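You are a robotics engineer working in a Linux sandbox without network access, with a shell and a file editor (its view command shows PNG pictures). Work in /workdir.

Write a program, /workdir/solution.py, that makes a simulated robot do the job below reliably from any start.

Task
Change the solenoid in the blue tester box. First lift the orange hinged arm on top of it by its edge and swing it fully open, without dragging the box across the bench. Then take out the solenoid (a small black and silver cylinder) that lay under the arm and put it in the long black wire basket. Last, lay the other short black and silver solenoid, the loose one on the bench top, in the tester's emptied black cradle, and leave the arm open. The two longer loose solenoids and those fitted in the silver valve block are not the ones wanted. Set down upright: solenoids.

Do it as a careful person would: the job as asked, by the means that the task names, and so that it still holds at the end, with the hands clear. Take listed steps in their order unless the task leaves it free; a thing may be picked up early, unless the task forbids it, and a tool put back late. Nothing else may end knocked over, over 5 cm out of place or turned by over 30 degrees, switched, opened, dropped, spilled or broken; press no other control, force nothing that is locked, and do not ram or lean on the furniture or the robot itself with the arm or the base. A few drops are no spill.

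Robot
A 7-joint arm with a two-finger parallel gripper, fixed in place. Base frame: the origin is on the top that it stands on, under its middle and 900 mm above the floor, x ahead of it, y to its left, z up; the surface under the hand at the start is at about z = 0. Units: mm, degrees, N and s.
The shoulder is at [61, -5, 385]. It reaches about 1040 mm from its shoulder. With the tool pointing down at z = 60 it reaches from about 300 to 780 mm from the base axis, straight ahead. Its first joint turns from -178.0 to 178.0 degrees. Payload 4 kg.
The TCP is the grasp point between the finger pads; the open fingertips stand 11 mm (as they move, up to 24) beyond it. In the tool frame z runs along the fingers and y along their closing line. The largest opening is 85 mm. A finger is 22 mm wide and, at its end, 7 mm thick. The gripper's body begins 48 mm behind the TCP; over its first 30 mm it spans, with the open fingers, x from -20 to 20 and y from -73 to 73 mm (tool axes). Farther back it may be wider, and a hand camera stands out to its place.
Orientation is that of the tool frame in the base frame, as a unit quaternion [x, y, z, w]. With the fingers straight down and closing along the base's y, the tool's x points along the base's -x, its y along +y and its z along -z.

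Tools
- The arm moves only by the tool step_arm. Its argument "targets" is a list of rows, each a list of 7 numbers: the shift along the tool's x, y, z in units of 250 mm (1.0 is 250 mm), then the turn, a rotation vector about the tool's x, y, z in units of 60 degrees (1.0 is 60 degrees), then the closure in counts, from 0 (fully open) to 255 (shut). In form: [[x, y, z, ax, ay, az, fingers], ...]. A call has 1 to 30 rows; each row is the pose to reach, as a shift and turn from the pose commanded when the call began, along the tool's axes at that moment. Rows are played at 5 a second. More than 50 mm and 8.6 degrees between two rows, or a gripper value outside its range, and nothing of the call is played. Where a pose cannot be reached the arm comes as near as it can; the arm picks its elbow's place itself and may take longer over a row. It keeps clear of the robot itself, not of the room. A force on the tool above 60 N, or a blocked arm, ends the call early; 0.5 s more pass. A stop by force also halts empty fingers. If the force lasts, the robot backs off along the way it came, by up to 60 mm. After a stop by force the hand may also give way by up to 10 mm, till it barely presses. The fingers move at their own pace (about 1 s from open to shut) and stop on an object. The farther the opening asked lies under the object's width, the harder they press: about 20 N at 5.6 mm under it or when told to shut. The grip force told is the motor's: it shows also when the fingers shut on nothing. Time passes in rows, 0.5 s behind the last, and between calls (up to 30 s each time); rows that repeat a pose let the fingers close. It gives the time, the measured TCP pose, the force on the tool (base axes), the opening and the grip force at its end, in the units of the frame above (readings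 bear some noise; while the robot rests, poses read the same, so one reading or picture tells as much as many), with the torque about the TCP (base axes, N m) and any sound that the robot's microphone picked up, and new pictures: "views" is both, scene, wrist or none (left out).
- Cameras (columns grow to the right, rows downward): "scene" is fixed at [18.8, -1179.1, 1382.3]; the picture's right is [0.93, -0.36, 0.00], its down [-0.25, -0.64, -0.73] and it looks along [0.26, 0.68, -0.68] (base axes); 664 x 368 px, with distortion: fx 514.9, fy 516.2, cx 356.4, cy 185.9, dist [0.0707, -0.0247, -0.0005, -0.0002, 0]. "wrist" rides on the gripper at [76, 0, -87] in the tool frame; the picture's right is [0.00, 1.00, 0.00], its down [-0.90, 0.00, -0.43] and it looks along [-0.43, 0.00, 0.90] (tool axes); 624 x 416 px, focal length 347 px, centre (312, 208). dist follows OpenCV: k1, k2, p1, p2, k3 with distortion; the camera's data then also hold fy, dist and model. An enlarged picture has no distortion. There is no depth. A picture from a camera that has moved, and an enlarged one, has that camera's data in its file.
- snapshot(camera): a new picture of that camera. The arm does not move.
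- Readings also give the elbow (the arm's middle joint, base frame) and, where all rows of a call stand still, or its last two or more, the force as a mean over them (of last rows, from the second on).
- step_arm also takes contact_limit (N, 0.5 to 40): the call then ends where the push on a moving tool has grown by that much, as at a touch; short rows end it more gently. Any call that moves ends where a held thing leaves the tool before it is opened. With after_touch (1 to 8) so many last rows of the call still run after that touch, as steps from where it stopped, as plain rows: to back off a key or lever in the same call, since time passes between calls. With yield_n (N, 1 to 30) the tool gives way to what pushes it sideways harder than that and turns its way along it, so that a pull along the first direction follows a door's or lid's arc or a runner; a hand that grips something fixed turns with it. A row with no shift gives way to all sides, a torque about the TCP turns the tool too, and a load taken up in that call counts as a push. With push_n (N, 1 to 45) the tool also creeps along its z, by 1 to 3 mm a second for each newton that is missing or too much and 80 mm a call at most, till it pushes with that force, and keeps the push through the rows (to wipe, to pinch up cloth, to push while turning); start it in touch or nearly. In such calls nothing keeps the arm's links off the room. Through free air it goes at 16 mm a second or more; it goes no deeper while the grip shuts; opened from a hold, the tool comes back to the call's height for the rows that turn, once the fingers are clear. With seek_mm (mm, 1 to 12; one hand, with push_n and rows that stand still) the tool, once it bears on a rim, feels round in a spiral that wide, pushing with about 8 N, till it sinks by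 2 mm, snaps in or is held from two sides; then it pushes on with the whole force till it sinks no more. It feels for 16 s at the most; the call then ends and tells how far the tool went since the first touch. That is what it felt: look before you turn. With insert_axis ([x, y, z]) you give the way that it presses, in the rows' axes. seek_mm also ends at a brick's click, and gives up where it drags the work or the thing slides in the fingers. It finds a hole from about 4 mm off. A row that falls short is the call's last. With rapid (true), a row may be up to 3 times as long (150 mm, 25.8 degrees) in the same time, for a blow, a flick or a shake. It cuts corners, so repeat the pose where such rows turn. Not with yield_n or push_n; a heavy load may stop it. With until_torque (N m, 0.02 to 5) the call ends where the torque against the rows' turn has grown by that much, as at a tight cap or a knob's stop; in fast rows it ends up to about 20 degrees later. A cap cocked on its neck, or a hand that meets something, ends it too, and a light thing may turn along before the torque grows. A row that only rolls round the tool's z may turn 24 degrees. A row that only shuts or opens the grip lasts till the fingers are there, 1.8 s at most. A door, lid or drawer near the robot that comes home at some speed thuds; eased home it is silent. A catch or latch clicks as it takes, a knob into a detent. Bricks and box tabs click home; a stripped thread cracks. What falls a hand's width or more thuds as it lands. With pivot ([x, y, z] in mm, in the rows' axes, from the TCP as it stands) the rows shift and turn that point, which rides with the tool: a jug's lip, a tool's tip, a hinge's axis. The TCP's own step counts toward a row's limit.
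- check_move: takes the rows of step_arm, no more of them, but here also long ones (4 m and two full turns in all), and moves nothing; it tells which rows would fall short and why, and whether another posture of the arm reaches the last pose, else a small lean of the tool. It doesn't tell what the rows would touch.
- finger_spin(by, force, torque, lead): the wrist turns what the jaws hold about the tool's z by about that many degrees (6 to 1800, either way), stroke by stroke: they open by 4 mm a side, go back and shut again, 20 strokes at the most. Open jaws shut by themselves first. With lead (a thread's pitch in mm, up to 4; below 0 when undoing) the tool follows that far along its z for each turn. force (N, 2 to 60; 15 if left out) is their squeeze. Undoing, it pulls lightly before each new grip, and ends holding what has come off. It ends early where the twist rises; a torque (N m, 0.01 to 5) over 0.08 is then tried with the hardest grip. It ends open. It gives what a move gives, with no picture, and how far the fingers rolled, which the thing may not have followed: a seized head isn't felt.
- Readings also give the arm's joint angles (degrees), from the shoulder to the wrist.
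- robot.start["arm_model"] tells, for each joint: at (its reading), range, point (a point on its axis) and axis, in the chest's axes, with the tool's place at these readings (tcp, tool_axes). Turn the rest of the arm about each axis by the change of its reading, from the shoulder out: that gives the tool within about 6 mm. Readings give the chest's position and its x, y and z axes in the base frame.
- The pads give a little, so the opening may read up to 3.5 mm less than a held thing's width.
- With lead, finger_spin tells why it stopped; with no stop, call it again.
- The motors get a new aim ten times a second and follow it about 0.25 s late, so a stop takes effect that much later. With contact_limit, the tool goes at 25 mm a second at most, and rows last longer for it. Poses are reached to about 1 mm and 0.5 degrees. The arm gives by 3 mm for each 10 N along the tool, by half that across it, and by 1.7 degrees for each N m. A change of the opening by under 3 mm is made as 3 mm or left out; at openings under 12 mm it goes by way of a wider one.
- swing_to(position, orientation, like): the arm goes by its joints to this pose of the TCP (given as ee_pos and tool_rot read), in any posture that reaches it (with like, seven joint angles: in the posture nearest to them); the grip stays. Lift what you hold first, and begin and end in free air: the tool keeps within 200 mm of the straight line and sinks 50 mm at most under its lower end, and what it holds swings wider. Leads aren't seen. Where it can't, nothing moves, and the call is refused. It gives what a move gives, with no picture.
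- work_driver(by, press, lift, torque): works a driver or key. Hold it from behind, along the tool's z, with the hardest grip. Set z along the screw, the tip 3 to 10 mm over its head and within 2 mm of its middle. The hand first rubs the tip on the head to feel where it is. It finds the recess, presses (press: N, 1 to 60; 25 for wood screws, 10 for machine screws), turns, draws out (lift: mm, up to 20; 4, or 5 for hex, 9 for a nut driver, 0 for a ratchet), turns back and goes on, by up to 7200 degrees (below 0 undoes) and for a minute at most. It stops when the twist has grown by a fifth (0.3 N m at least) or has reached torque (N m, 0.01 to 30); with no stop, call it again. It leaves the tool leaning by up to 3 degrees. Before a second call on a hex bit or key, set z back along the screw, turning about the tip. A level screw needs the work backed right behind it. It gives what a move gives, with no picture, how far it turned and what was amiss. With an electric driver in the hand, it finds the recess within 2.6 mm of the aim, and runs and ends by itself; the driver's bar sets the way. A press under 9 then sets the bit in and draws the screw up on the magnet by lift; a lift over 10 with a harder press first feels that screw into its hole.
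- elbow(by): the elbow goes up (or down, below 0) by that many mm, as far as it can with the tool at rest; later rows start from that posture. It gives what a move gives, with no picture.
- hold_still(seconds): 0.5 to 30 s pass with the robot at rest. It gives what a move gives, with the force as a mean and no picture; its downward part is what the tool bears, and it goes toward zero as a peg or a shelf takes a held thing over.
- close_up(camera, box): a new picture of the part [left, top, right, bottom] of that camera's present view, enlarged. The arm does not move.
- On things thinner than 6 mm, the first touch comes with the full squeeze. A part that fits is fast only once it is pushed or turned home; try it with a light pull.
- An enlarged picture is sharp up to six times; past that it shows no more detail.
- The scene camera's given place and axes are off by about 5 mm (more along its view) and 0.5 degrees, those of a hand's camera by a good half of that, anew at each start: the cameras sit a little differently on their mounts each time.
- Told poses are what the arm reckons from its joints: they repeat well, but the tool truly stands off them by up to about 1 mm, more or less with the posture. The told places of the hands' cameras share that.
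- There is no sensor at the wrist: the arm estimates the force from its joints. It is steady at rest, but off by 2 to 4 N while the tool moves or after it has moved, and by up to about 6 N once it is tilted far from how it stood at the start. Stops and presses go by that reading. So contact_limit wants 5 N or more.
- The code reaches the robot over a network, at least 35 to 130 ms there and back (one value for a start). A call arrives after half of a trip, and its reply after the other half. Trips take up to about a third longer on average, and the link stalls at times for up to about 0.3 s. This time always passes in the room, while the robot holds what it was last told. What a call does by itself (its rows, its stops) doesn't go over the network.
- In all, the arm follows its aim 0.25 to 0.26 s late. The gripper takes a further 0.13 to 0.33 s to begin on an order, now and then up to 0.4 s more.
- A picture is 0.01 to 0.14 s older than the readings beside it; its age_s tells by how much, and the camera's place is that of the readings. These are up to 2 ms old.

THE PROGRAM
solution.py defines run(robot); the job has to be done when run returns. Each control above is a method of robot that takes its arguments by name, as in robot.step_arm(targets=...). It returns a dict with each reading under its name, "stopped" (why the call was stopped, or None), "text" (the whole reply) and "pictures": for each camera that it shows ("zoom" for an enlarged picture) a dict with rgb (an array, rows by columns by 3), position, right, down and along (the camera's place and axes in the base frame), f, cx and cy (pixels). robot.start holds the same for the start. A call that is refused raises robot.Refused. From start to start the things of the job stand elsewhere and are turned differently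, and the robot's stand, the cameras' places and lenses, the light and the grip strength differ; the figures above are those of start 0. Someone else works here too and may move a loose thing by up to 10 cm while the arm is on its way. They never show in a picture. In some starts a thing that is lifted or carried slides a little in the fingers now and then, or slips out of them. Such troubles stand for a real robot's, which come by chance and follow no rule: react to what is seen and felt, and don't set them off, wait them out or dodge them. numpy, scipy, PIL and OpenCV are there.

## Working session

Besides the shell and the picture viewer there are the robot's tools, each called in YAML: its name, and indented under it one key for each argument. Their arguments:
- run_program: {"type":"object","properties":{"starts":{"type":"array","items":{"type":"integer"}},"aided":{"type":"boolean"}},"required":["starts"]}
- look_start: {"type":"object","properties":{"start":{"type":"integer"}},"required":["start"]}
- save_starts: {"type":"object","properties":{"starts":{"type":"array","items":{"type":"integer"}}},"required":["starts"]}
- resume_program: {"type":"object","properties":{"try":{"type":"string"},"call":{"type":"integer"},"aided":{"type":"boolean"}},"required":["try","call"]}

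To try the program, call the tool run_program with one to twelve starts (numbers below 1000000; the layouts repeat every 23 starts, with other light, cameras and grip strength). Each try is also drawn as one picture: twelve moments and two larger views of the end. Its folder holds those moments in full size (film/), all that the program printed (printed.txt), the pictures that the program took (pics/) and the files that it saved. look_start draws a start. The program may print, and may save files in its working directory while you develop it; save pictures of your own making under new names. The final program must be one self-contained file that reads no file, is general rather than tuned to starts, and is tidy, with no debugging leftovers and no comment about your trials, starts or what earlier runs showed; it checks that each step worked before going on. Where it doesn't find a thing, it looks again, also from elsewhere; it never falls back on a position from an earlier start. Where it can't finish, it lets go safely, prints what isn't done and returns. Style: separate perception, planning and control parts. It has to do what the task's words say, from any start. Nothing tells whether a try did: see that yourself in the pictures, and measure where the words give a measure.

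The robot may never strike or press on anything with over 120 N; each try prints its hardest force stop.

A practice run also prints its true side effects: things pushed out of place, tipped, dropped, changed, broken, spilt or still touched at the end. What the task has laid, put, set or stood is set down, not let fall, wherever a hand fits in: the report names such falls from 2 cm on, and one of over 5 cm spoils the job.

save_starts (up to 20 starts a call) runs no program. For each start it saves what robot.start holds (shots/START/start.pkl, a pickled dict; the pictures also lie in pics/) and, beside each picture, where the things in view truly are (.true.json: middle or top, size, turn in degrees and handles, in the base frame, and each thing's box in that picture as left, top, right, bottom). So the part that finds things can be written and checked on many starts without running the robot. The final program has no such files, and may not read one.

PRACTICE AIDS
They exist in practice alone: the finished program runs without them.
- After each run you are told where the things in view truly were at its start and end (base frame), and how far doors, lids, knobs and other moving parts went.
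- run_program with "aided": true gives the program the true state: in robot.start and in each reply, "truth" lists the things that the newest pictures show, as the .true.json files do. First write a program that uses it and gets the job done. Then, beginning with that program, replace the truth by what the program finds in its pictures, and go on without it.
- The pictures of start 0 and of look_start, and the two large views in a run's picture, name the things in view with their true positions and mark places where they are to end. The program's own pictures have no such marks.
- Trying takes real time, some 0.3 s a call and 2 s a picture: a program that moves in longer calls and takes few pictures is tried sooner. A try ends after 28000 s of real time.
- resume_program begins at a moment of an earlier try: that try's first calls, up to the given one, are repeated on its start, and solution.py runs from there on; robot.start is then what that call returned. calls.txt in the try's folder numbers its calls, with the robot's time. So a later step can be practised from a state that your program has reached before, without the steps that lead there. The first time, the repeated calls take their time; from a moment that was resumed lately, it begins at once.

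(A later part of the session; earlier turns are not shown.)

```bash
cd /workdir/dev; ls -la; wc -l p*.py; cat build.py
```

```text
total 237140
drwxr-xr-x 3 agent agent      4096 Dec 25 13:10 .
drwxr-xr-x 7 agent agent      4096 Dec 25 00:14 ..
drwxr-xr-x 2 agent agent      4096 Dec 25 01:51 bak
-rw-r--r-- 1 agent agent      1178 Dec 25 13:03 bench.py
-rw-r--r-- 1 agent agent       505 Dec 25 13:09 bshow.py
-rw-r--r-- 1 agent agent       517 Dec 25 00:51 build.py
-rw-r--r-- 1 agent agent       496 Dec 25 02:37 calls.py
-rw-r--r-- 1 agent agent     31170 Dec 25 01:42 cres.pkl
-rw-r--r-- 1 agent agent 242242357 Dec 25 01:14 data.pkl
-rw-r--r-- 1 agent agent      1517 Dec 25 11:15 dbg.py
-rw-r--r-- 1 agent agent       909 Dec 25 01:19 ds.py
-rw-r--r-- 1 agent agent       749 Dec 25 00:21 dump.py
-rw-r--r-- 1 agent agent      1463 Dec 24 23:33 e1.py
-rw-r--r-- 1 agent agent      1342 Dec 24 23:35 e2.py
-rw-r--r-- 1 agent agent      2645 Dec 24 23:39 e3.py
-rw-r--r-- 1 agent agent      1577 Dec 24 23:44 e4.py
-rw-r--r-- 1 agent agent      1755 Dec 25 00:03 e5.py
-rw-r--r-- 1 agent agent      2328 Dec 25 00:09 e6.py
-rw-r--r-- 1 agent agent      2284 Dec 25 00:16 e7.py
-rw-r--r-- 1 agent agent      1288 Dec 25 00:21 e8.py
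-rw-r--r-- 1 agent agent      1289 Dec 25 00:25 e9.py
-rw-r--r-- 1 agent agent       306 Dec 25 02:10 ed.py
-rw-r--r-- 1 agent agent      1035 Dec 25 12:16 fuzz.py
-rw-r--r-- 1 agent agent      3542 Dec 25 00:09 kin0.py
-rw-r--r-- 1 agent agent     61263 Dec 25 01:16 labels.pkl
-rw-r--r-- 1 agent agent      2758 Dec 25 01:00 lg.py
-rw-r--r-- 1 agent agent      2836 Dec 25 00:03 lib0.py
-rw-r--r-- 1 agent agent      6719 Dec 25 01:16 m2.py
-rw-r--r-- 1 agent agent      1722 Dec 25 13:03 mkbench.py
-rw-r--r-- 1 agent agent      1242 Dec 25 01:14 mkdata.py
-rw-r--r-- 1 agent agent       723 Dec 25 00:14 mont.py
-rw-r--r-- 1 agent agent       478 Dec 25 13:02 near.py
-rw-r--r-- 1 agent agent      3104 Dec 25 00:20 o1.py
-rw-r--r-- 1 agent agent      1410 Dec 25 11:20 o1.txt
-rw-r--r-- 1 agent agent      1236 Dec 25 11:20 o2.txt
-rw-r--r-- 1 agent agent      8255 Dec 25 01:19 old_p4_sol.py
-rw-r--r-- 1 agent agent      7982 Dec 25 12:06 p0_head.py
-rw-r--r-- 1 agent agent      5602 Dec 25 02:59 p1_view.py
-rw-r--r-- 1 agent agent      9175 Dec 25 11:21 p2_tester.py
-rw-r--r-- 1 agent agent      5981 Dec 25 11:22 p3_basket.py
-rw-r--r-- 1 agent agent     16923 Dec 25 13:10 p4_sol.bak
-rw-r--r-- 1 agent agent     17510 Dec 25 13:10 p4_sol.py
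-rw-r--r-- 1 agent agent     28800 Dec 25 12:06 p5_plan.py
-rw-r--r-- 1 agent agent      7949 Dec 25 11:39 p6_control.py
-rw-r--r-- 1 agent agent     20604 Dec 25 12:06 p7_job.py
-rw-r--r-- 1 agent agent       921 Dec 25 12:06 res.py
-rwxr-xr-x 1 agent agent       227 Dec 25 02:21 s.sh
-rw-r--r-- 1 agent agent       952 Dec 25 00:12 t1.py
-rw-r--r-- 1 agent agent       588 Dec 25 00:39 t10.py
-rw-r--r-- 1 agent agent       788 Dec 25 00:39 t11.py
-rw-r--r-- 1 agent agent       725 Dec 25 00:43 t12.py
-rw-r--r-- 1 agent agent      2273 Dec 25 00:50 t13.py
-rw-r--r-- 1 agent agent      1108 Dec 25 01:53 t14.py
-rw-r--r-- 1 agent agent       477 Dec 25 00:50 t15.py
-rw-r--r-- 1 agent agent      1098 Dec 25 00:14 t2.py
-rw-r--r-- 1 agent agent      1252 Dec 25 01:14 t20.py
-rw-r--r-- 1 agent agent      1236 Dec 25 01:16 t21.py
-rw-r--r-- 1 agent agent      1312 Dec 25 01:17 t22.py
-rw-r--r-- 1 agent agent       586 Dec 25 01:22 t23.py
-rw-r--r-- 1 agent agent       983 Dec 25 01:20 t24.py
-rw-r--r-- 1 agent agent       756 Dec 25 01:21 t25.py
-rw-r--r-- 1 agent agent      1006 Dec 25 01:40 t26.py
-rw-r--r-- 1 agent agent      1079 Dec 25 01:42 t27.py
-rw-r--r-- 1 agent agent      1082 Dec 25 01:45 t28.py
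-rw-r--r-- 1 agent agent      1865 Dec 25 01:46 t29.py
-rw-r--r-- 1 agent agent       917 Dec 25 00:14 t3.py
-rw-r--r-- 1 agent agent      1360 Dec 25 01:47 t30.py
-rw-r--r-- 1 agent agent       755 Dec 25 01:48 t31.py
-rw-r--r-- 1 agent agent       924 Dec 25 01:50 t32.py
-rw-r--r-- 1 agent agent       417 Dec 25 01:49 t33.py
-rw-r--r-- 1 agent agent      1495 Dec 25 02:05 t34.py
-rw-r--r-- 1 agent agent       572 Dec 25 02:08 t35.py
-rw-r--r-- 1 agent agent       426 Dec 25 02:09 t36.py
-rw-r--r-- 1 agent agent      1744 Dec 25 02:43 t37.py
-rw-r--r-- 1 agent agent       767 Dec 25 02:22 t38.py
-rw-r--r-- 1 agent agent      1314 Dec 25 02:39 t39.py
-rw-r--r-- 1 agent agent      1937 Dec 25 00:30 t4.py
-rw-r--r-- 1 agent agent       506 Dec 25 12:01 t40.py
-rw-r--r-- 1 agent agent      1131 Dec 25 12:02 t41.py
-rw-r--r-- 1 agent agent      1043 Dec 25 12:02 t42.py
-rw-r--r-- 1 agent agent      1294 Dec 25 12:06 t43.py
-rw-r--r-- 1 agent agent       821 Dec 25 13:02 t44.py
-rw-r--r-- 1 agent agent      1041 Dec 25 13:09 t45.py
-rw-r--r-- 1 agent agent       631 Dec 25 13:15 t46.py
-rw-r--r-- 1 agent agent      1674 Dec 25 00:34 t5.py
-rw-r--r-- 1 agent agent       715 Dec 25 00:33 t6.py
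-rw-r--r-- 1 agent agent       554 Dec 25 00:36 t7.py
-rw-r--r-- 1 agent agent      2103 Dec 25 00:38 t8.py
-rw-r--r-- 1 agent agent      1482 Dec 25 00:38 t9.py
-rw-r--r-- 1 agent agent       630 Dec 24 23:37 util.py
-rw-r--r-- 1 agent agent      3594 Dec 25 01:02 x_collect.py
-rw-r--r-- 1 agent agent       824 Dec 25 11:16 x_deep.py
-rw-r--r-- 1 agent agent      3106 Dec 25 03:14 x_drop.py
   225 p0_head.py
   120 p1_view.py
   168 p2_tester.py
    98 p3_basket.py
   298 p4_sol.py
   501 p5_plan.py
   186 p6_control.py
   434 p7_job.py
  2030 total
import sys,re
src=''.join(open('/workdir/dev/'+f).read() for f in ('p0_head.py','p1_view.py','p2_tester.py','p3_basket.py','p4_sol.py','p5_plan.py','p6_control.py','p7_job.py'))
if 'final' in sys.argv: src=''.join(l for l in src.splitlines(True) if 'DEBUG' not in l)
else: src+=open('/workdir/dev/dbg.py').read()
for extra in sys.argv[1:]:
    if extra.endswith('.py'): src+=open('/workdir/dev/'+extra).read()
compile(src,'s','exec'); open('/workdir/solution.py','w').write(src); print(len(src.splitlines()),'lines')
```

```bash
cd /workdir/dev; cat p0_head.py p1_view.py
```

```text
"""Change the solenoid in the blue tester box.

The file has five parts: geometry and part shapes, perception, planning, control, and the job.
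Units are mm, degrees and N, in the robot's base frame unless a name says otherwise.
"""
import contextlib
import functools
import itertools
from dataclasses import dataclass, replace

import cv2
import numpy as np
from scipy.optimize import least_squares
from scipy.spatial.transform import Rotation

# ======================================================================================
# Geometry and part shapes
# ======================================================================================

X, Y, UP = np.eye(3)


def unit(vector):
    vector = np.asarray(vector, float)
    return vector / max(np.linalg.norm(vector), 1e-9)


def heading(degrees):
    return np.stack([np.cos(np.radians(degrees)), np.sin(np.radians(degrees)), np.zeros_like(degrees)], -1)


def azimuth(vector):
    return np.degrees(np.arctan2(vector[1], vector[0]))


def wrap(degrees, period=360.0):
    return (degrees + period / 2) % period - period / 2


def turn(axis, degrees):
    return Rotation.from_rotvec(unit(axis) * degrees, degrees=True).as_matrix()


def pointing_down(yaw):
    """Tool orientation with the fingers straight down and the tool's x along this heading."""
    return np.column_stack([heading(yaw), heading(yaw - 90), -UP])


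def angle_between(first, second):
    return np.degrees(Rotation.from_matrix(first.T @ second).magnitude())


def lattice(*axes):
    return np.stack(np.meshgrid(*axes, indexing="ij"), -1).reshape(-1, len(axes)).astype(float)


def disc(centre, radius, step):
    """Points that fill a level disc, from its middle outwards."""
    span = np.arange(-(radius // step), radius // step + 1) * step
    offsets = lattice(span, span, [0])
    distances = np.linalg.norm(offsets, axis=1)
    return centre + offsets[np.argsort(distances, kind="stable")[:(distances <= radius).sum()]]


def corners(box):
    """Of a box given as [low corner, high corner]."""
    return lattice(*np.transpose(box))


def mirrored(*boxes):
    """The boxes and their mirror images in y."""
    return np.vstack([boxes, np.sort(np.multiply(boxes, [1, -1, 1]), axis=1)])


@dataclass(frozen=True)
class Pose:
    """A frame: its origin p and its axes as the columns of R."""
    p: np.ndarray
    R: np.ndarray

    @staticmethod
    def flat(x, y, yaw, z=0.0):
        return Pose(np.array([x, y, z], float), turn(UP, yaw))

    @property
    def yaw(self):
        return azimuth(self.R[:, 0])

    def to_world(self, points):
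        return np.asarray(points, float) @ self.R.T + self.p

    def to_local(self, points):
        return (np.asarray(points, float) - self.p) @ self.R

    def __mul__(self, other):
        return Pose(self.to_world(other.p), self.R @ other.R)

    def inverse(self):
        return Pose(-self.p @ self.R, self.R.T)

    def moved(self, shift):
        return Pose(self.p + shift, self.R)

    def at_height(self, z):
        return Pose(np.array([self.p[0], self.p[1], z]), self.R)

    def turned(self, axis, degrees):
        """Turned about one of its own axes."""
        return Pose(self.p, self.R @ turn(axis, degrees))


WORLD = Pose.flat(0, 0, 0)


def is_near(first, second, mm, degrees):
    return np.linalg.norm(first.p - second.p) < mm and angle_between(first.R, second.R) < degrees


class Tester:
    """Origin on the bench under the cradle's middle, x along the hinge, y towards the hinge."""
    HALF_LENGTH, HALF_DEPTH, TOP = 110.0, 80.0, 75.0
    BASE_HALF_LENGTH, BASE_HALF_DEPTH, CRADLE_FLOOR = 55.0, 35.0, 79.0
    RAIL_HALF_LENGTH = 50.0
    HINGE = np.array([0.0, 65.0, 113.0])
    ARM_HALF_WIDTH, ARM_LENGTH, ARM_HALF_THICKNESS, ARM_BEVEL, ARM_OPEN = 45.0, 81.0, 3.0, 0.6, 106.0
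    KEEP_OUT = (((-1, 112), (-84, 83), 76), ((-1, 56), (-36, 36), 80),     # (|x|, y, top): the box, the cradle's base,
                ((-1, 51), (-21, -15), 87.5), ((-1, 51), (15, 21), 87.5),  # its rails,
                ((44, 58), (45, 83), 122),                                 # the hinge's brackets,
                ((78, 92), (13, 40), 108), ((58, 88), (40, 68), 116))      # the test leads

    @classmethod
    def arm_points(cls, points, angle):
        """Points of the arm (across, out from the hinge, above its mid-plane) at an opening angle."""
        return (np.asarray(points, float) * [1, -1, 1]) @ turn([-1, 0, 0], angle).T + cls.HINGE


class Basket:
    """Origin on the bench under its middle, x along it. Sizes are to the middle of its frame wires."""
    HALF_LENGTH, HALF_WIDTH, RIM, FLOOR_RING, WIRE = 180.5, 48.5, 139.0, 3.0, 2.5
    FLOOR = 4.5


@dataclass(frozen=True)
class Solenoid:
    """Origin on the axis under the connector block, x towards the nozzle's tip, z towards the block.

    It is upright when it lies with the block on top."""
    name: str
    back: float
    tip: float
    necks: tuple  # (from, to, radius) of the nozzle's narrow stretches
    RADIUS, FRONT, DISC_RADIUS, NOZZLE_RADIUS, BLOCK_LENGTH = 12.0, 6.6, 10.4, 5.2, 10.0
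    BLOCK = np.array([(-5.0, -7.3, 9.2), (5.0, 7.3, 16.6)])
    GOLD_BARS = mirrored([(-4.8, 2.6, 16.6), (3.0, 5.6, 19.0)])
    COPPER_TABS = mirrored([(-5.9, 7.8, 7.9), (-4.1, 9.0, 13.9)])

    @property
    def length(self):
        return self.tip - self.back

    @property
    def middle(self):
        return np.array([(self.tip + self.back) / 2, 0.0, 0.0])

    def depth_below_origin(self, axes):
        """How far its lowest point lies under its origin, for each orientation."""
        up = axes[..., 2, :]
        rims = [radius * np.sqrt(np.maximum(1 - up[..., 0] ** 2, 0)) - x * up[..., 0]
                for x, radius in ((self.back, self.RADIUS), (self.FRONT - 1, self.RADIUS), (self.tip, self.NOZZLE_RADIUS))]
        connector = np.vstack([corners(box) for box in (self.BLOCK, *self.GOLD_BARS)])
        return np.maximum.reduce(rims + [(-up @ connector.T).max(-1)])


OLD = Solenoid("old solenoid", -28.6, 22.7, ((12.0, 18.0, 3.2),))
NEW = Solenoid("new solenoid", -30.3, 24.2, ((9.5, 12.7, 3.6), (18.5, 21.7, 3.6)))


def roll_of(pose):
    """How far a lying solenoid is rolled about its axis from upright."""
    return np.degrees(np.arctan2(pose.R[2, 1], pose.R[2, 2]))


def pitch_of(pose):
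    """How far its nozzle points down."""
    return np.degrees(np.arcsin(np.clip(-pose.R[2, 0], -1, 1)))


def tilt_of(pose):
    return np.degrees(np.arccos(np.clip(pose.R[2, 2], -1, 1)))


def stands_on_end(pose):
    return pitch_of(pose) < -65


class Hand:
    """The gripper and its camera in the tool frame."""
    WIDEST = 85.0
    FIELD_OF_VIEW = (0.85, 0.56)  # tangents of the half angles

    @staticmethod
    def fingertip(opening):
        """How far beyond the TCP the fingers end; they swing on links, so this grows as they shut."""
        return np.sqrt(57.15 ** 2 - (opening / 2 - 5.5) ** 2) - 32.6

    @staticmethod
    def counts(opening):
        return int(np.clip(round((85.3 - opening) / 0.335), 0, 255))

    @classmethod
    def fingers(cls, opening):
        """Boxes round the moving parts: (n, [low corner, high corner], 3)."""
        gap, tip = opening / 2, cls.fingertip(opening)
        return mirrored([(-11, gap, tip - 38), (11, gap + 7, tip)], [(-11, gap, tip - 45), (11, gap + 13, tip - 6)],
                        [(-14, gap, -35), (14, gap + 27, tip - 33)], [(-20, 0, -82), (20, 63 + 0.12 * opening, -35)])

    @classmethod
    def boxes(cls, opening):
        palm, plug = [(-15, -42, -102), (15, 42, -50)], [(-54, -14, -121), (-31, 14, -84)]
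        camera = [[(66, -13, -115), (98, 13, -84)], [(38, -5, -127), (72, 5, -111)], [(55, -5, -127), (72, 5, -104)]]
        wrist = [[(34, -46, -163), (78, 46, -139)], [(-46, -46, -260), (46, 46, -190)]]
        barrel = [[(-x, -y, -190), (x, y, -102)] for x, y in ((38, 13), (34, 24), (26, 33), (15, 38))]
        return np.vstack([cls.fingers(opening), [palm, plug, *camera, *wrist, *barrel]])


# ======================================================================================
# Perception
# ======================================================================================

FIT_ERRORS = (ArithmeticError, LookupError, ValueError, cv2.error)  # from a picture that shows nothing to fit to


class View:
    """A picture with its camera. `error` corrects the told camera pose (shift, rotation vector)."""

    def __init__(self, picture, error=np.zeros(6), hand=None):
        self.picture, self.hand = picture, hand
        self.rgb = picture["rgb"]
        told = np.column_stack([picture["right"], picture["down"], picture["along"]])
        self.camera = (Pose(np.array(picture["position"], float), told)
                       * Pose(error[:3], Rotation.from_rotvec(error[3:], degrees=True).as_matrix()))
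        self.focal = np.array([picture["f"], picture.get("fy", picture["f"])])
        self.centre = np.array([picture["cx"], picture["cy"]]) - 0.5
        self.distortion = np.array(picture.get("dist", np.zeros(5)), float)
        self.size = np.array(self.rgb.shape[1::-1])

    def project(self, points):
        local = self.camera.to_local(points)
        xy = np.clip(local[..., :2] / np.maximum(local[..., 2:], 1.0), -1.3, 1.3)
        if self.distortion.any():
            k1, k2, p1, p2, k3 = self.distortion
            x, y = xy[..., 0], xy[..., 1]
            r2 = x * x + y * y
            gain = 1 + r2 * (k1 + r2 * (k2 + r2 * k3))
            xy = np.stack([x * gain + 2 * p1 * x * y + p2 * (r2 + 2 * x * x),
                           y * gain + p1 * (r2 + 2 * y * y) + 2 * p2 * x * y], -1)
        return xy * self.focal + self.centre

    def on_level(self, pixel, z):
        """Where the ray through a pixel meets the level plane at height z."""
        xy = ((np.asarray(pixel, float) - self.centre) / self.focal).reshape(1, 1, 2)
        ray = self.camera.R @ np.append(cv2.undistortPoints(xy, np.eye(3), self.distortion).ravel(), 1.0)
        return self.camera.p + ray * (z - self.camera.p[2]) / min(ray[2], -1e-3)

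    def pixels_per_mm(self, point):
        return self.focal[0] / max(self.camera.to_local(point)[2], 1.0)

    def free_mask(self):
        """1 where the picture shows the room, 0 where the robot's own hand may be in the way."""
        mask = np.ones(self.rgb.shape[:2], np.uint8)
        for corners in self.hand or ():
            if self.camera.to_local(corners)[:, 2].min() > 10:
                cv2.fillConvexPoly(mask, cv2.convexHull(self.project(corners).astype(np.int32)), 0)
        return mask.astype(np.float32)

    def brightness(self):
        """Log brightness, so that differences are contrasts; NaN where the hand is in the way."""
        return np.where(self.free_mask() > 0, np.log(self.rgb.astype(np.float32).mean(2) + 12), np.float32("nan"))


def sample(image, pixels, outside=0.0):
    """Interpolated image values at pixel positions of any shape."""
    flat = np.asarray(pixels, np.float32).reshape(-1, 2)
    count = len(flat)
    padded = np.zeros((-(-count // 1024) * 1024, 2), np.float32)
    padded[:count] = flat
    values = cv2.remap(image, padded.reshape(-1, 1024, 2), None, cv2.INTER_LINEAR,
                       borderMode=cv2.BORDER_CONSTANT, borderValue=(outside,) * 4)
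    return values.reshape((-1,) + image.shape[2:])[:count].reshape(np.shape(pixels)[:-1] + image.shape[2:])


def blur(image, sigma):
    return cv2.GaussianBlur(image, (0, 0), max(sigma, 0.3))


def ramp(value, low, high):
    return np.clip((value - low) / (high - low), 0, 1).astype(np.float32)


def place_flat(points, poses):
    """Model points (n, 3) carried to each of the level poses (m, [x, y, yaw]): (m, n, 3)."""
    cos, sin = np.cos(np.radians(poses[:, 2:3])), np.sin(np.radians(poses[:, 2:3]))
    x, y, z = points.T
    return np.stack([poses[:, :1] + cos * x - sin * y, poses[:, 1:2] + sin * x + cos * y,
                     np.broadcast_to(z, (len(poses), len(z)))], -1)


def climb(score, start, steps, rounds):
    """Pattern search for the highest score; `score` takes a batch of parameter rows."""
    best, steps = np.array(start, float), np.array(steps, float)
    moves = lattice(*[(0, -1, 1) if step else (0,) for step in steps])
    for _ in range(rounds):
        for _ in range(8):
            scores = score(best + moves * steps)
            choice = int(np.argmax(scores))
            if choice == 0:
                break
            best = best + moves[choice] * steps
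        steps = steps / 2
    return best, float(scores.max())


def evolve(score, start, spread, rounds, count=60):
    """Cross-entropy search for the highest score, for many coupled parameters; `score` takes a batch of rows."""
    random = np.random.default_rng(0)
    best = mean = np.array(start, float)
    covariance = np.diag(np.square(spread))
    for _ in range(rounds):
        rows = np.vstack([best, random.multivariate_normal(mean, covariance, count)])
        scores = score(rows)
        elite = rows[np.argsort(-scores)[:count // 6]]
        covariance = 0.45 * covariance + 0.4 * (elite - mean).T @ (elite - mean) / len(elite)
        best, mean = elite[0], elite.mean(0)
    return best, float(scores.max())


def distinct_peaks(rows, scores, spacing, count):
    """The best-scoring parameter rows, no two of them within `spacing` in every parameter."""
    peaks, scores = [], np.array(scores, float)
    while len(peaks) < count and np.isfinite(scores).any():
        peaks.append(rows[np.argmax(scores)])
        scores[(np.abs(rows - peaks[-1]) < spacing).all(1)] = -np.inf
    return peaks
```

```bash
cd /workdir/dev; cat p4_sol.py
```

```text
# ---- the solenoids --------------------------------------------------------------------

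@functools.lru_cache(maxsize=None)
def round_edges(kind):
    """Edge points of the round parts as seen from +z: rows of [point, direction, weight]."""
    def flanks(start, end, radius, count):
        return [(x, side * radius, 0, 1, 0, 0, 1.5) for x in np.linspace(start, end, 2 * count + 1)[1::2] for side in (-1, 1)]

    def arc(x, radius, count, far_side=False):
        angles = np.radians(np.linspace(-62, 62, count) + 180 * far_side)
        return [(x, radius * np.sin(a), radius * np.cos(a), 0, np.cos(a), -np.sin(a), 1.0) for a in angles]

    rows = flanks(kind.back + 1, kind.FRONT - 2, kind.RADIUS, 10)
    for x, radius in ((kind.back + 0.3, kind.RADIUS - 0.2), (kind.FRONT, kind.DISC_RADIUS)):
        rows += arc(x, radius, 9) + arc(x, radius, 7, far_side=True)
    land = kind.FRONT + 0.7
    for start, end, radius in kind.necks:
        rows += flanks(land, start, kind.NOZZLE_RADIUS, 2) + flanks(start, end, radius, 2)
        rows += arc(start, kind.NOZZLE_RADIUS - 0.2, 4) + arc(end, kind.NOZZLE_RADIUS - 0.2, 4)
        land = end
    rows += flanks(land, kind.tip, kind.NOZZLE_RADIUS, 2)
    rows += arc(kind.tip, kind.NOZZLE_RADIUS - 0.2, 4) + arc(kind.tip, kind.NOZZLE_RADIUS - 0.2, 4, far_side=True)
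    return np.array(rows, np.float32)


@functools.lru_cache(maxsize=None)
def connector_edges():
    """Edge points of the block, bars and tabs: rows of [point, direction, weight, one face's normal, the other's]."""
    rows = []
    for box, weight in zip((Solenoid.BLOCK, *Solenoid.GOLD_BARS, *Solenoid.COPPER_TABS), (0.55, 0.9, 0.9, 0.9, 0.9)):
        half = (box[1] - box[0]) / 2
        for (along, first, second), one, other in itertools.product(((X, Y, UP), (Y, UP, X), (UP, X, Y)), (-1, 1), (-1, 1)):
            count = max(round(half @ along / 1.9), 1)
            for share in np.linspace(-1, 1, 2 * count + 1)[1::2]:
                point = box.mean(0) + half * (along * share + first * one + second * other)
                rows.append((*point, *along, weight * (half @ along) / count, *first * one, *second * other))
    return np.array(rows, np.float32)


def hidden_by_solenoid(kind, points, to_eye, connector):
    """Which of its own points (in its own frame) the solenoid hides from the eye."""
    (x, y, z), (dx, dy, dz) = np.moveaxis(points, -1, 0), np.moveaxis(np.where(np.abs(to_eye) < 1e-4, 1e-4, to_eye), -1, 0)

    def slab(start, rate, low, high):
        one, other = (low - start) / rate, (high - start) / rate
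        return np.minimum(one, other), np.maximum(one, other)

    def tube(radius):
        rate = dy * dy + dz * dz
        nearest = -(y * dy + z * dz) / rate
        half = np.sqrt(np.maximum(nearest * nearest - (y * y + z * z - radius * radius) / rate, 0))
        return nearest - half, nearest + half

    def crossed(*spans):
        return functools.reduce(np.minimum, [end for _, end in spans]) - functools.reduce(
            np.maximum, [start for start, _ in spans], 0) > 1.0

    hidden = (crossed(tube(kind.RADIUS - 0.4), slab(x, dx, kind.back + 0.4, kind.FRONT - 0.3))
              | crossed(tube(kind.NOZZLE_RADIUS - 1), slab(x, dx, kind.tip - 3, kind.tip - 0.2)))
    if connector:
        low, high = (kind.BLOCK + [[0.2], [-0.2]]).tolist()
        hidden |= crossed(*map(slab, (x, y, z), (dx, dy, dz), low, high))
    return hidden


class SolenoidMatcher:
    """Scores poses of a solenoid in one view: by the direction of the picture's edges wherever the solenoid
    should show one, and by its black can, bright nozzle and coppery contacts."""

    DIRECTIONS = 12

    def __init__(self, view, near):
        self.view, self.scale = view, view.pixels_per_mm(near)
        sigma = max(0.3 * self.scale, 0.7)
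        colour = blur(np.log(view.rgb.astype(np.float32) + 20), sigma)

        def slopes(image):
            gx, gy = (cv2.Sobel(image, cv2.CV_32F, *order) * sigma / 8 for order in ((1, 0), (0, 1)))
            xx, yy, xy = (gx * gx).mean(2), (gy * gy).mean(2), (gx * gy).mean(2)
            return np.sqrt(xx + yy), np.arctan2(-2 * xy, yy - xx)

        slope, twice_angle = slopes(colour)
        crisp = np.maximum(slope - slopes(blur(colour, 2 * sigma))[0], 0)
        strength = view.free_mask() * 1.5 * crisp ** 2 / (crisp ** 2 + 0.5 * cv2.dilate(crisp, np.ones((5, 5))) ** 2 + 0.012 ** 2)
        self.edges = [strength * np.maximum(np.cos(twice_angle - np.float32(2 * np.pi * k / self.DIRECTIONS)), 0) ** 3
                      for k in range(self.DIRECTIONS)]
        self.light, self.warmth = blur(view.brightness(), 0.8 * self.scale), colour[..., 0] - colour[..., 2]
        self.paint, self.maps = ramp(np.abs(blur(self.warmth, self.scale) - 0.05), 0.3, 0.6), {}

    def blurred_maps(self, softness):
        """How much an edge of each direction stands out from the clutter round it (stacked), and the copper's tint."""
        around = lambda image, mm: cv2.blur(image, (int(mm * self.scale) | 1,) * 2)
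        spread = [np.minimum(blur(edges, softness * self.scale) * (0.6 + 2 * softness), 1) for edges in self.edges]
        copper = ramp(self.warmth - around(self.warmth, 30).clip(0), 0.1, 0.35)
        return np.vstack([each - around(each, 12) for each in spread]), blur(copper, softness * self.scale)

    def pixels(self, points, origins, axes):
        return self.view.project(origins[:, None] + points @ axes.transpose(0, 2, 1))

    def shades(self, kind, origins, axes):
        """How black the can is times how bright the nozzle is (0 to 1), less any colour that they show."""
        can = self.pixels(lattice(np.linspace(kind.back + 5, -9, 3), (-7, 7), (-5, 5)), origins, axes)
        nozzle = self.pixels(lattice(np.linspace(13, kind.tip - 2, 3), [0], [0]), origins, axes)
        share = lambda pixels, low, high: np.nan_to_num(ramp(sample(self.light, pixels, np.nan), low, high), nan=0.4).mean(1)
        return (share(can, 5.3, 4.5) * share(nozzle, 3.9, 5.0)
                - 0.7 * (sample(self.paint, can).mean(1) + sample(self.paint, nozzle).mean(1)))

    def score(self, kind, origins, axes, softness, connector=True):
        """Without the connector, the score is the same at any roll, and copper counts anywhere round the can's front."""
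        eye = ((self.view.camera.p - origins)[:, None] @ axes).astype(np.float32)
        towards = eye[:, 0] / np.linalg.norm(eye, axis=2)
        up = towards * np.float32([0, 1, 1]) / np.linalg.norm(towards[:, 1:], axis=1, keepdims=True)
        facing = np.stack([np.broadcast_to(X, up.shape), np.cross(up, X), up], 1).astype(np.float32)
        edges = round_edges(kind)
        parts = [(edges[:, :3] @ facing, edges[:, 3:6] @ facing, np.tile(edges[:, 6], (len(eye), 1)))]
        if connector:
            edges = connector_edges()
            faces = (towards @ edges[:, 7:10].T > 0.03).astype(int) + (towards @ edges[:, 10:].T > 0.03)
            parts.append((*(np.tile(edges[:, k:k + 3], (len(eye), 1, 1)) for k in (0, 3)),
                          edges[:, 6] * np.float32([0, 1, 0.4])[faces]))
        points, along, weights = (np.concatenate(each, 1) for each in zip(*parts))
        to_eye = (eye - points) / np.linalg.norm(eye, axis=2, keepdims=True)
        weights = weights * ~hidden_by_solenoid(kind, points, to_eye, connector) * np.sqrt(1.2 - (along * towards[:, None]).sum(2) ** 2)

        if softness not in self.maps:
            self.maps[softness] = self.blurred_maps(softness)
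        edge_maps, copper = self.maps[softness]
        pixels = self.pixels(points, origins, axes)
        u, v = np.moveaxis(self.pixels(points + along, origins, axes) - pixels, -1, 0)
        pixels = np.clip(pixels, 0, self.view.size - 1)
        pixels[..., 1] += np.round(np.arctan2(v, u) / np.pi * self.DIRECTIONS) % self.DIRECTIONS * self.view.size[1]
        agreement = sample(edge_maps, pixels)
        score = (weights * (agreement - 0.05)).sum(1) + 15 * self.shades(kind, origins, axes)
        if connector:
            contacts = np.tile(np.vstack([kind.GOLD_BARS, kind.COPPER_TABS]).mean(1) + UP, (len(eye), 1, 1))
            in_sight = ~hidden_by_solenoid(kind, contacts, (eye - contacts) / np.linalg.norm(eye, axis=2, keepdims=True), True)
            return score + 3 * (in_sight * (sample(copper, self.pixels(contacts, origins, axes)) - 0.15)).sum(1)
        anywhere_round = (heading(np.arange(-100, 101, 20))[:, ::-1] * 17 - 2 * X) @ facing
        return score + 8 * sample(copper, self.pixels(anywhere_round, origins, axes)).max(1)


@dataclass(frozen=True)
class Sighting:
    """A fit of a solenoid to one or more views."""
    kind: Solenoid
    pose: Pose
    score: float
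    matchers: tuple
    SURE, LIKELY = 33.0, 26.0

    @property
    def plainly_upright(self):
        return self.score > self.SURE + 5 and tilt_of(self.pose) < 9

    def refined(self, softness, spread=(1, 1, 1, 2, 3, 4), floor=None):
        """The best fit near this one. With a floor, the solenoid should rest on or just above that."""
        def score(rows):
            origins, axes = solenoid_poses(rows, self.pose)
            total = np.mean([each.score(self.kind, origins, axes, softness) for each in self.matchers], 0)
            gap = 0 if floor is None else origins[:, 2] - self.kind.depth_below_origin(axes) - floor
            return total - np.maximum(-gap, 0.4 * gap)

        row, value = evolve(score, np.zeros(6), np.multiply(spread, softness), 9)
        origins, axes = solenoid_poses(row[None], self.pose)
        return replace(self, pose=Pose(origins[0], axes[0]), score=value)

    def body_fitted(self, softness, spread):
        """The best fit of the round parts alone: place, heading and pitch."""
        frame = Pose.flat(*self.pose.p[:2], self.pose.yaw, self.pose.p[2])

        def score(rows):
            total = np.mean([each.score(self.kind, *solenoid_poses(rows, frame), softness, False) for each in self.matchers], 0)
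            return total - 0.04 * np.abs(rows[:, 4]) - 0.1 * np.abs(rows[:, 2])

        row, value = evolve(score, [0, 0, 0, 0, pitch_of(self.pose), 0], (*spread, 0), 8, 72)
        origins, axes = solenoid_poses(row[None], frame)
        return replace(self, pose=Pose(origins[0], axes[0]), score=value)

    def roughly_rolled(self):
        """At the best of a few rolls, now scored with its connector."""
        origins, axes = solenoid_poses(lattice((-1, 1), (-1, 1), [0], [0], [0], range(-180, 180, 10)), self.pose)
        return replace(self, score=self.matchers[0].score(self.kind, origins, axes, 0.9).max())

    def roll_fitted(self, floor=None):
        """The best fit at any roll about this one's axis. With a floor, it is moved onto that along the line of sight."""
        rows = lattice((-0.7, 0.7), (-0.6, 0.6), [0], [0], (-7, 0, 7), range(-180, 180, 4))
        scores = sum(each.score(self.kind, *solenoid_poses(rows, self.pose), 0.6) for each in self.matchers)
        fits = []
        for origin, axes in zip(*solenoid_poses(np.array(distinct_peaks(rows, scores, (9, 9, 1, 1, 20, 14), 4)), self.pose)):
            if floor is not None:
                ray = origin - self.matchers[0].view.camera.p
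                origin = origin + ray * (floor + self.kind.depth_below_origin(axes) - origin[2]) / ray[2]
            fits.append(replace(self, pose=Pose(origin, axes)).refined(0.6, (1.2, 1.2, 1.5, 3, 6, 5), floor))
        return best_of([fit.refined(0.4, floor=floor) for fit in best_of(fits, 2)], 1)[0]

    def triangulated(self, matchers):
        """Fitted afresh with these further views, which fix its height and show more of its roll."""
        joint = replace(self, matchers=(*self.matchers, *matchers))
        ray = unit(self.matchers[0].view.camera.p - self.pose.p)
        starts = [replace(joint, pose=self.pose.moved(ray * nearer)) for nearer in (-10, 0, 10, 20, 30)]
        body = best_of([start.body_fitted(0.9, (2, 2, 4, 5, 10)) for start in starts], 1)[0]
        return body.body_fitted(0.6, (0.8, 0.8, 1.5, 2, 4)).roll_fitted()

    def settled_on(self, floor):
        """Moved onto the floor along the last line of sight, where it lies that close to it."""
        gap = self.pose.p[2] - self.kind.depth_below_origin(self.pose.R) - floor
        ray = self.pose.p - self.matchers[-1].view.camera.p
        return replace(self, pose=self.pose.moved(-ray * gap / ray[2])) if -4 < gap < 2.5 else self

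    def slid_from(self, expected):
        """The pose of a held solenoid. One view tells its distance poorly, so it is taken to have slid mostly downwards."""
        ray = unit(self.pose.p - self.matchers[-1].view.camera.p)
        nearer = (self.pose.p - expected.p)[:2] @ ray[:2] / (ray[:2] @ ray[:2] + 0.1)
        return Pose(self.pose.p - nearer * ray, self.pose.R if angle_between(self.pose.R, expected.R) > 9 else expected.R)

    def is_the_other_kind(self):
        other = replace(self, kind=OLD if self.kind is NEW else NEW)
        DEBUG('kinds', other.refined(0.7).refined(0.4).score, self.refined(0.4).score)
        return other.refined(0.7).refined(0.4).score > self.refined(0.4).score + 1


def solenoid_poses(rows, frame):
    """Origins and axes for rows of [x, y, z, yaw, pitch, roll] given in a frame."""
    return frame.to_world(rows[:, :3]), frame.R @ Rotation.from_euler("ZYX", rows[:, 3:], degrees=True).as_matrix()


def best_of(sightings, count):
    """The best few sightings that differ from each other."""
    kept = []
    for new in sorted(sightings, key=lambda sighting: -sighting.score):
        if all(np.linalg.norm(new.pose.p - old.pose.p) > 4 or angle_between(new.pose.R, old.pose.R) > 10 for old in kept):
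            kept.append(new)
    return kept[:count]


def spot_solenoids(matcher, kind, places):
    """Rough, level poses of the likeliest solenoids with their origins at any of these places."""
    rows = np.column_stack([np.repeat(places, 30, 0), np.tile(np.arange(0, 360, 12), len(places))])
    ahead = heading(rows[:, 3])
    can, nozzle = (sample(matcher.light, matcher.view.project(rows[:, :3] + x * ahead), np.nan) for x in (-17, 17))
    rows = np.pad(rows[(can < 5.4) & (nozzle > 3.9) & (nozzle > can - 0.3)], ((0, 0), (0, 2)))
    if not len(rows):
        return []

    def in_parts(score, rows):
        return np.concatenate([score(kind, *solenoid_poses(part, WORLD)) for part in np.array_split(rows, len(rows) // 500 + 1)])

    rows = rows[np.argsort(-in_parts(matcher.shades, rows))[:12000]]
    scores = in_parts(functools.partial(matcher.score, softness=1.6, connector=False), rows)
    return [Pose.flat(*row[[0, 1, 3, 2]]) for row in distinct_peaks(rows, scores, (7, 7, 1, 20, 1, 1), 14)]


def spot_standing(matcher, kind, places):
    """The likeliest sighting, at no particular roll, of a solenoid that stands on its back at one of these places."""
    def best(places, softness):
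        rows = np.pad(places, ((0, 0), (0, 3))) + [0, 0, 0, 0, -90, 0]
        scores = matcher.score(kind, *solenoid_poses(rows, WORLD), softness, False)
        return Sighting(kind, Pose(places[np.argmax(scores)], turn(Y, -90)), scores.max(), (matcher,))

    return best(disc(best(places - UP * (kind.RADIUS + kind.back), 1.6).pose.p, 4, 0.8), 0.6)


def search_solenoid(view, kind, places):
    """The best sighting of a solenoid that rests at one of these places, which are at the height of a lying one's axis."""
    matcher = SolenoidMatcher(view, places.mean(0))
    bodies = best_of([Sighting(kind, pose, 0.0, (matcher,)).body_fitted(0.9, (2.5, 2.5, 0, 7, 14)).roughly_rolled()
                      for pose in spot_solenoids(matcher, kind, places)], 5)
    bodies = [body.body_fitted(0.6, (0.8, 0.8, 2, 2.5, 6)) for body in bodies] + [spot_standing(matcher, kind, places)]
    bodies = best_of([body.roughly_rolled() for body in bodies], 2)
    floor_under = lambda point: places[np.argmin(np.linalg.norm(places - point, axis=1)), 2] - kind.RADIUS
    return best_of([body.roll_fitted(floor_under(body.pose.p)) for body in bodies], 1)[0]


def shows_black(view, places):
    """Whether a black patch, large enough for part of a can, lies at any of these places."""
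    size = int(5 * view.pixels_per_mm(places.mean(0))) | 1
    light = cv2.dilate(np.nan_to_num(view.brightness(), nan=6.0), np.ones((size, size)))
    return sample(light, view.project(places), 6.0).min() < 4.5


def small_things(view, level):
    """Places at this level where a lone, partly black thing of about a can's size lies, likeliest first."""
    span = np.arange(-960, 961, 3.0)
    places = lattice(span, span, [level])
    light = sample(view.brightness(), view.project(places), np.nan).reshape(len(span), -1)
    light = np.nan_to_num(light, nan=float(np.nanmedian(view.brightness())))
    darkest = cv2.blur(cv2.erode(light, np.ones((4, 4))), (5, 5))
    around = cv2.blur(cv2.erode(light, np.ones((2, 2))), (3, 3))
    shifted = lambda angle, mm: np.roll(around, np.round(mm / 3 * heading(angle)[:2]).astype(int), (0, 1))
    near = np.array([shifted(angle, 27) for angle in range(0, 360, 30)])
    far = np.array([shifted(angle, 39) for angle in range(0, 360, 15)])
    lone = np.minimum(np.minimum(near[:6], near[6:]).max(0), np.sort(far, 0)[2]) - np.maximum(darkest, 3.3)
    lone = (np.minimum(lone, 0.9) - 0.5 * np.abs(far - np.median(far, 0)).mean(0)).ravel()
    distance = np.hypot(places[:, 0], places[:, 1])
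    likely = (lone > 0.15) & (distance > 150) & (distance < 950)
    return distinct_peaks(places[likely], lone[likely], (45, 45, 1), 8)
```

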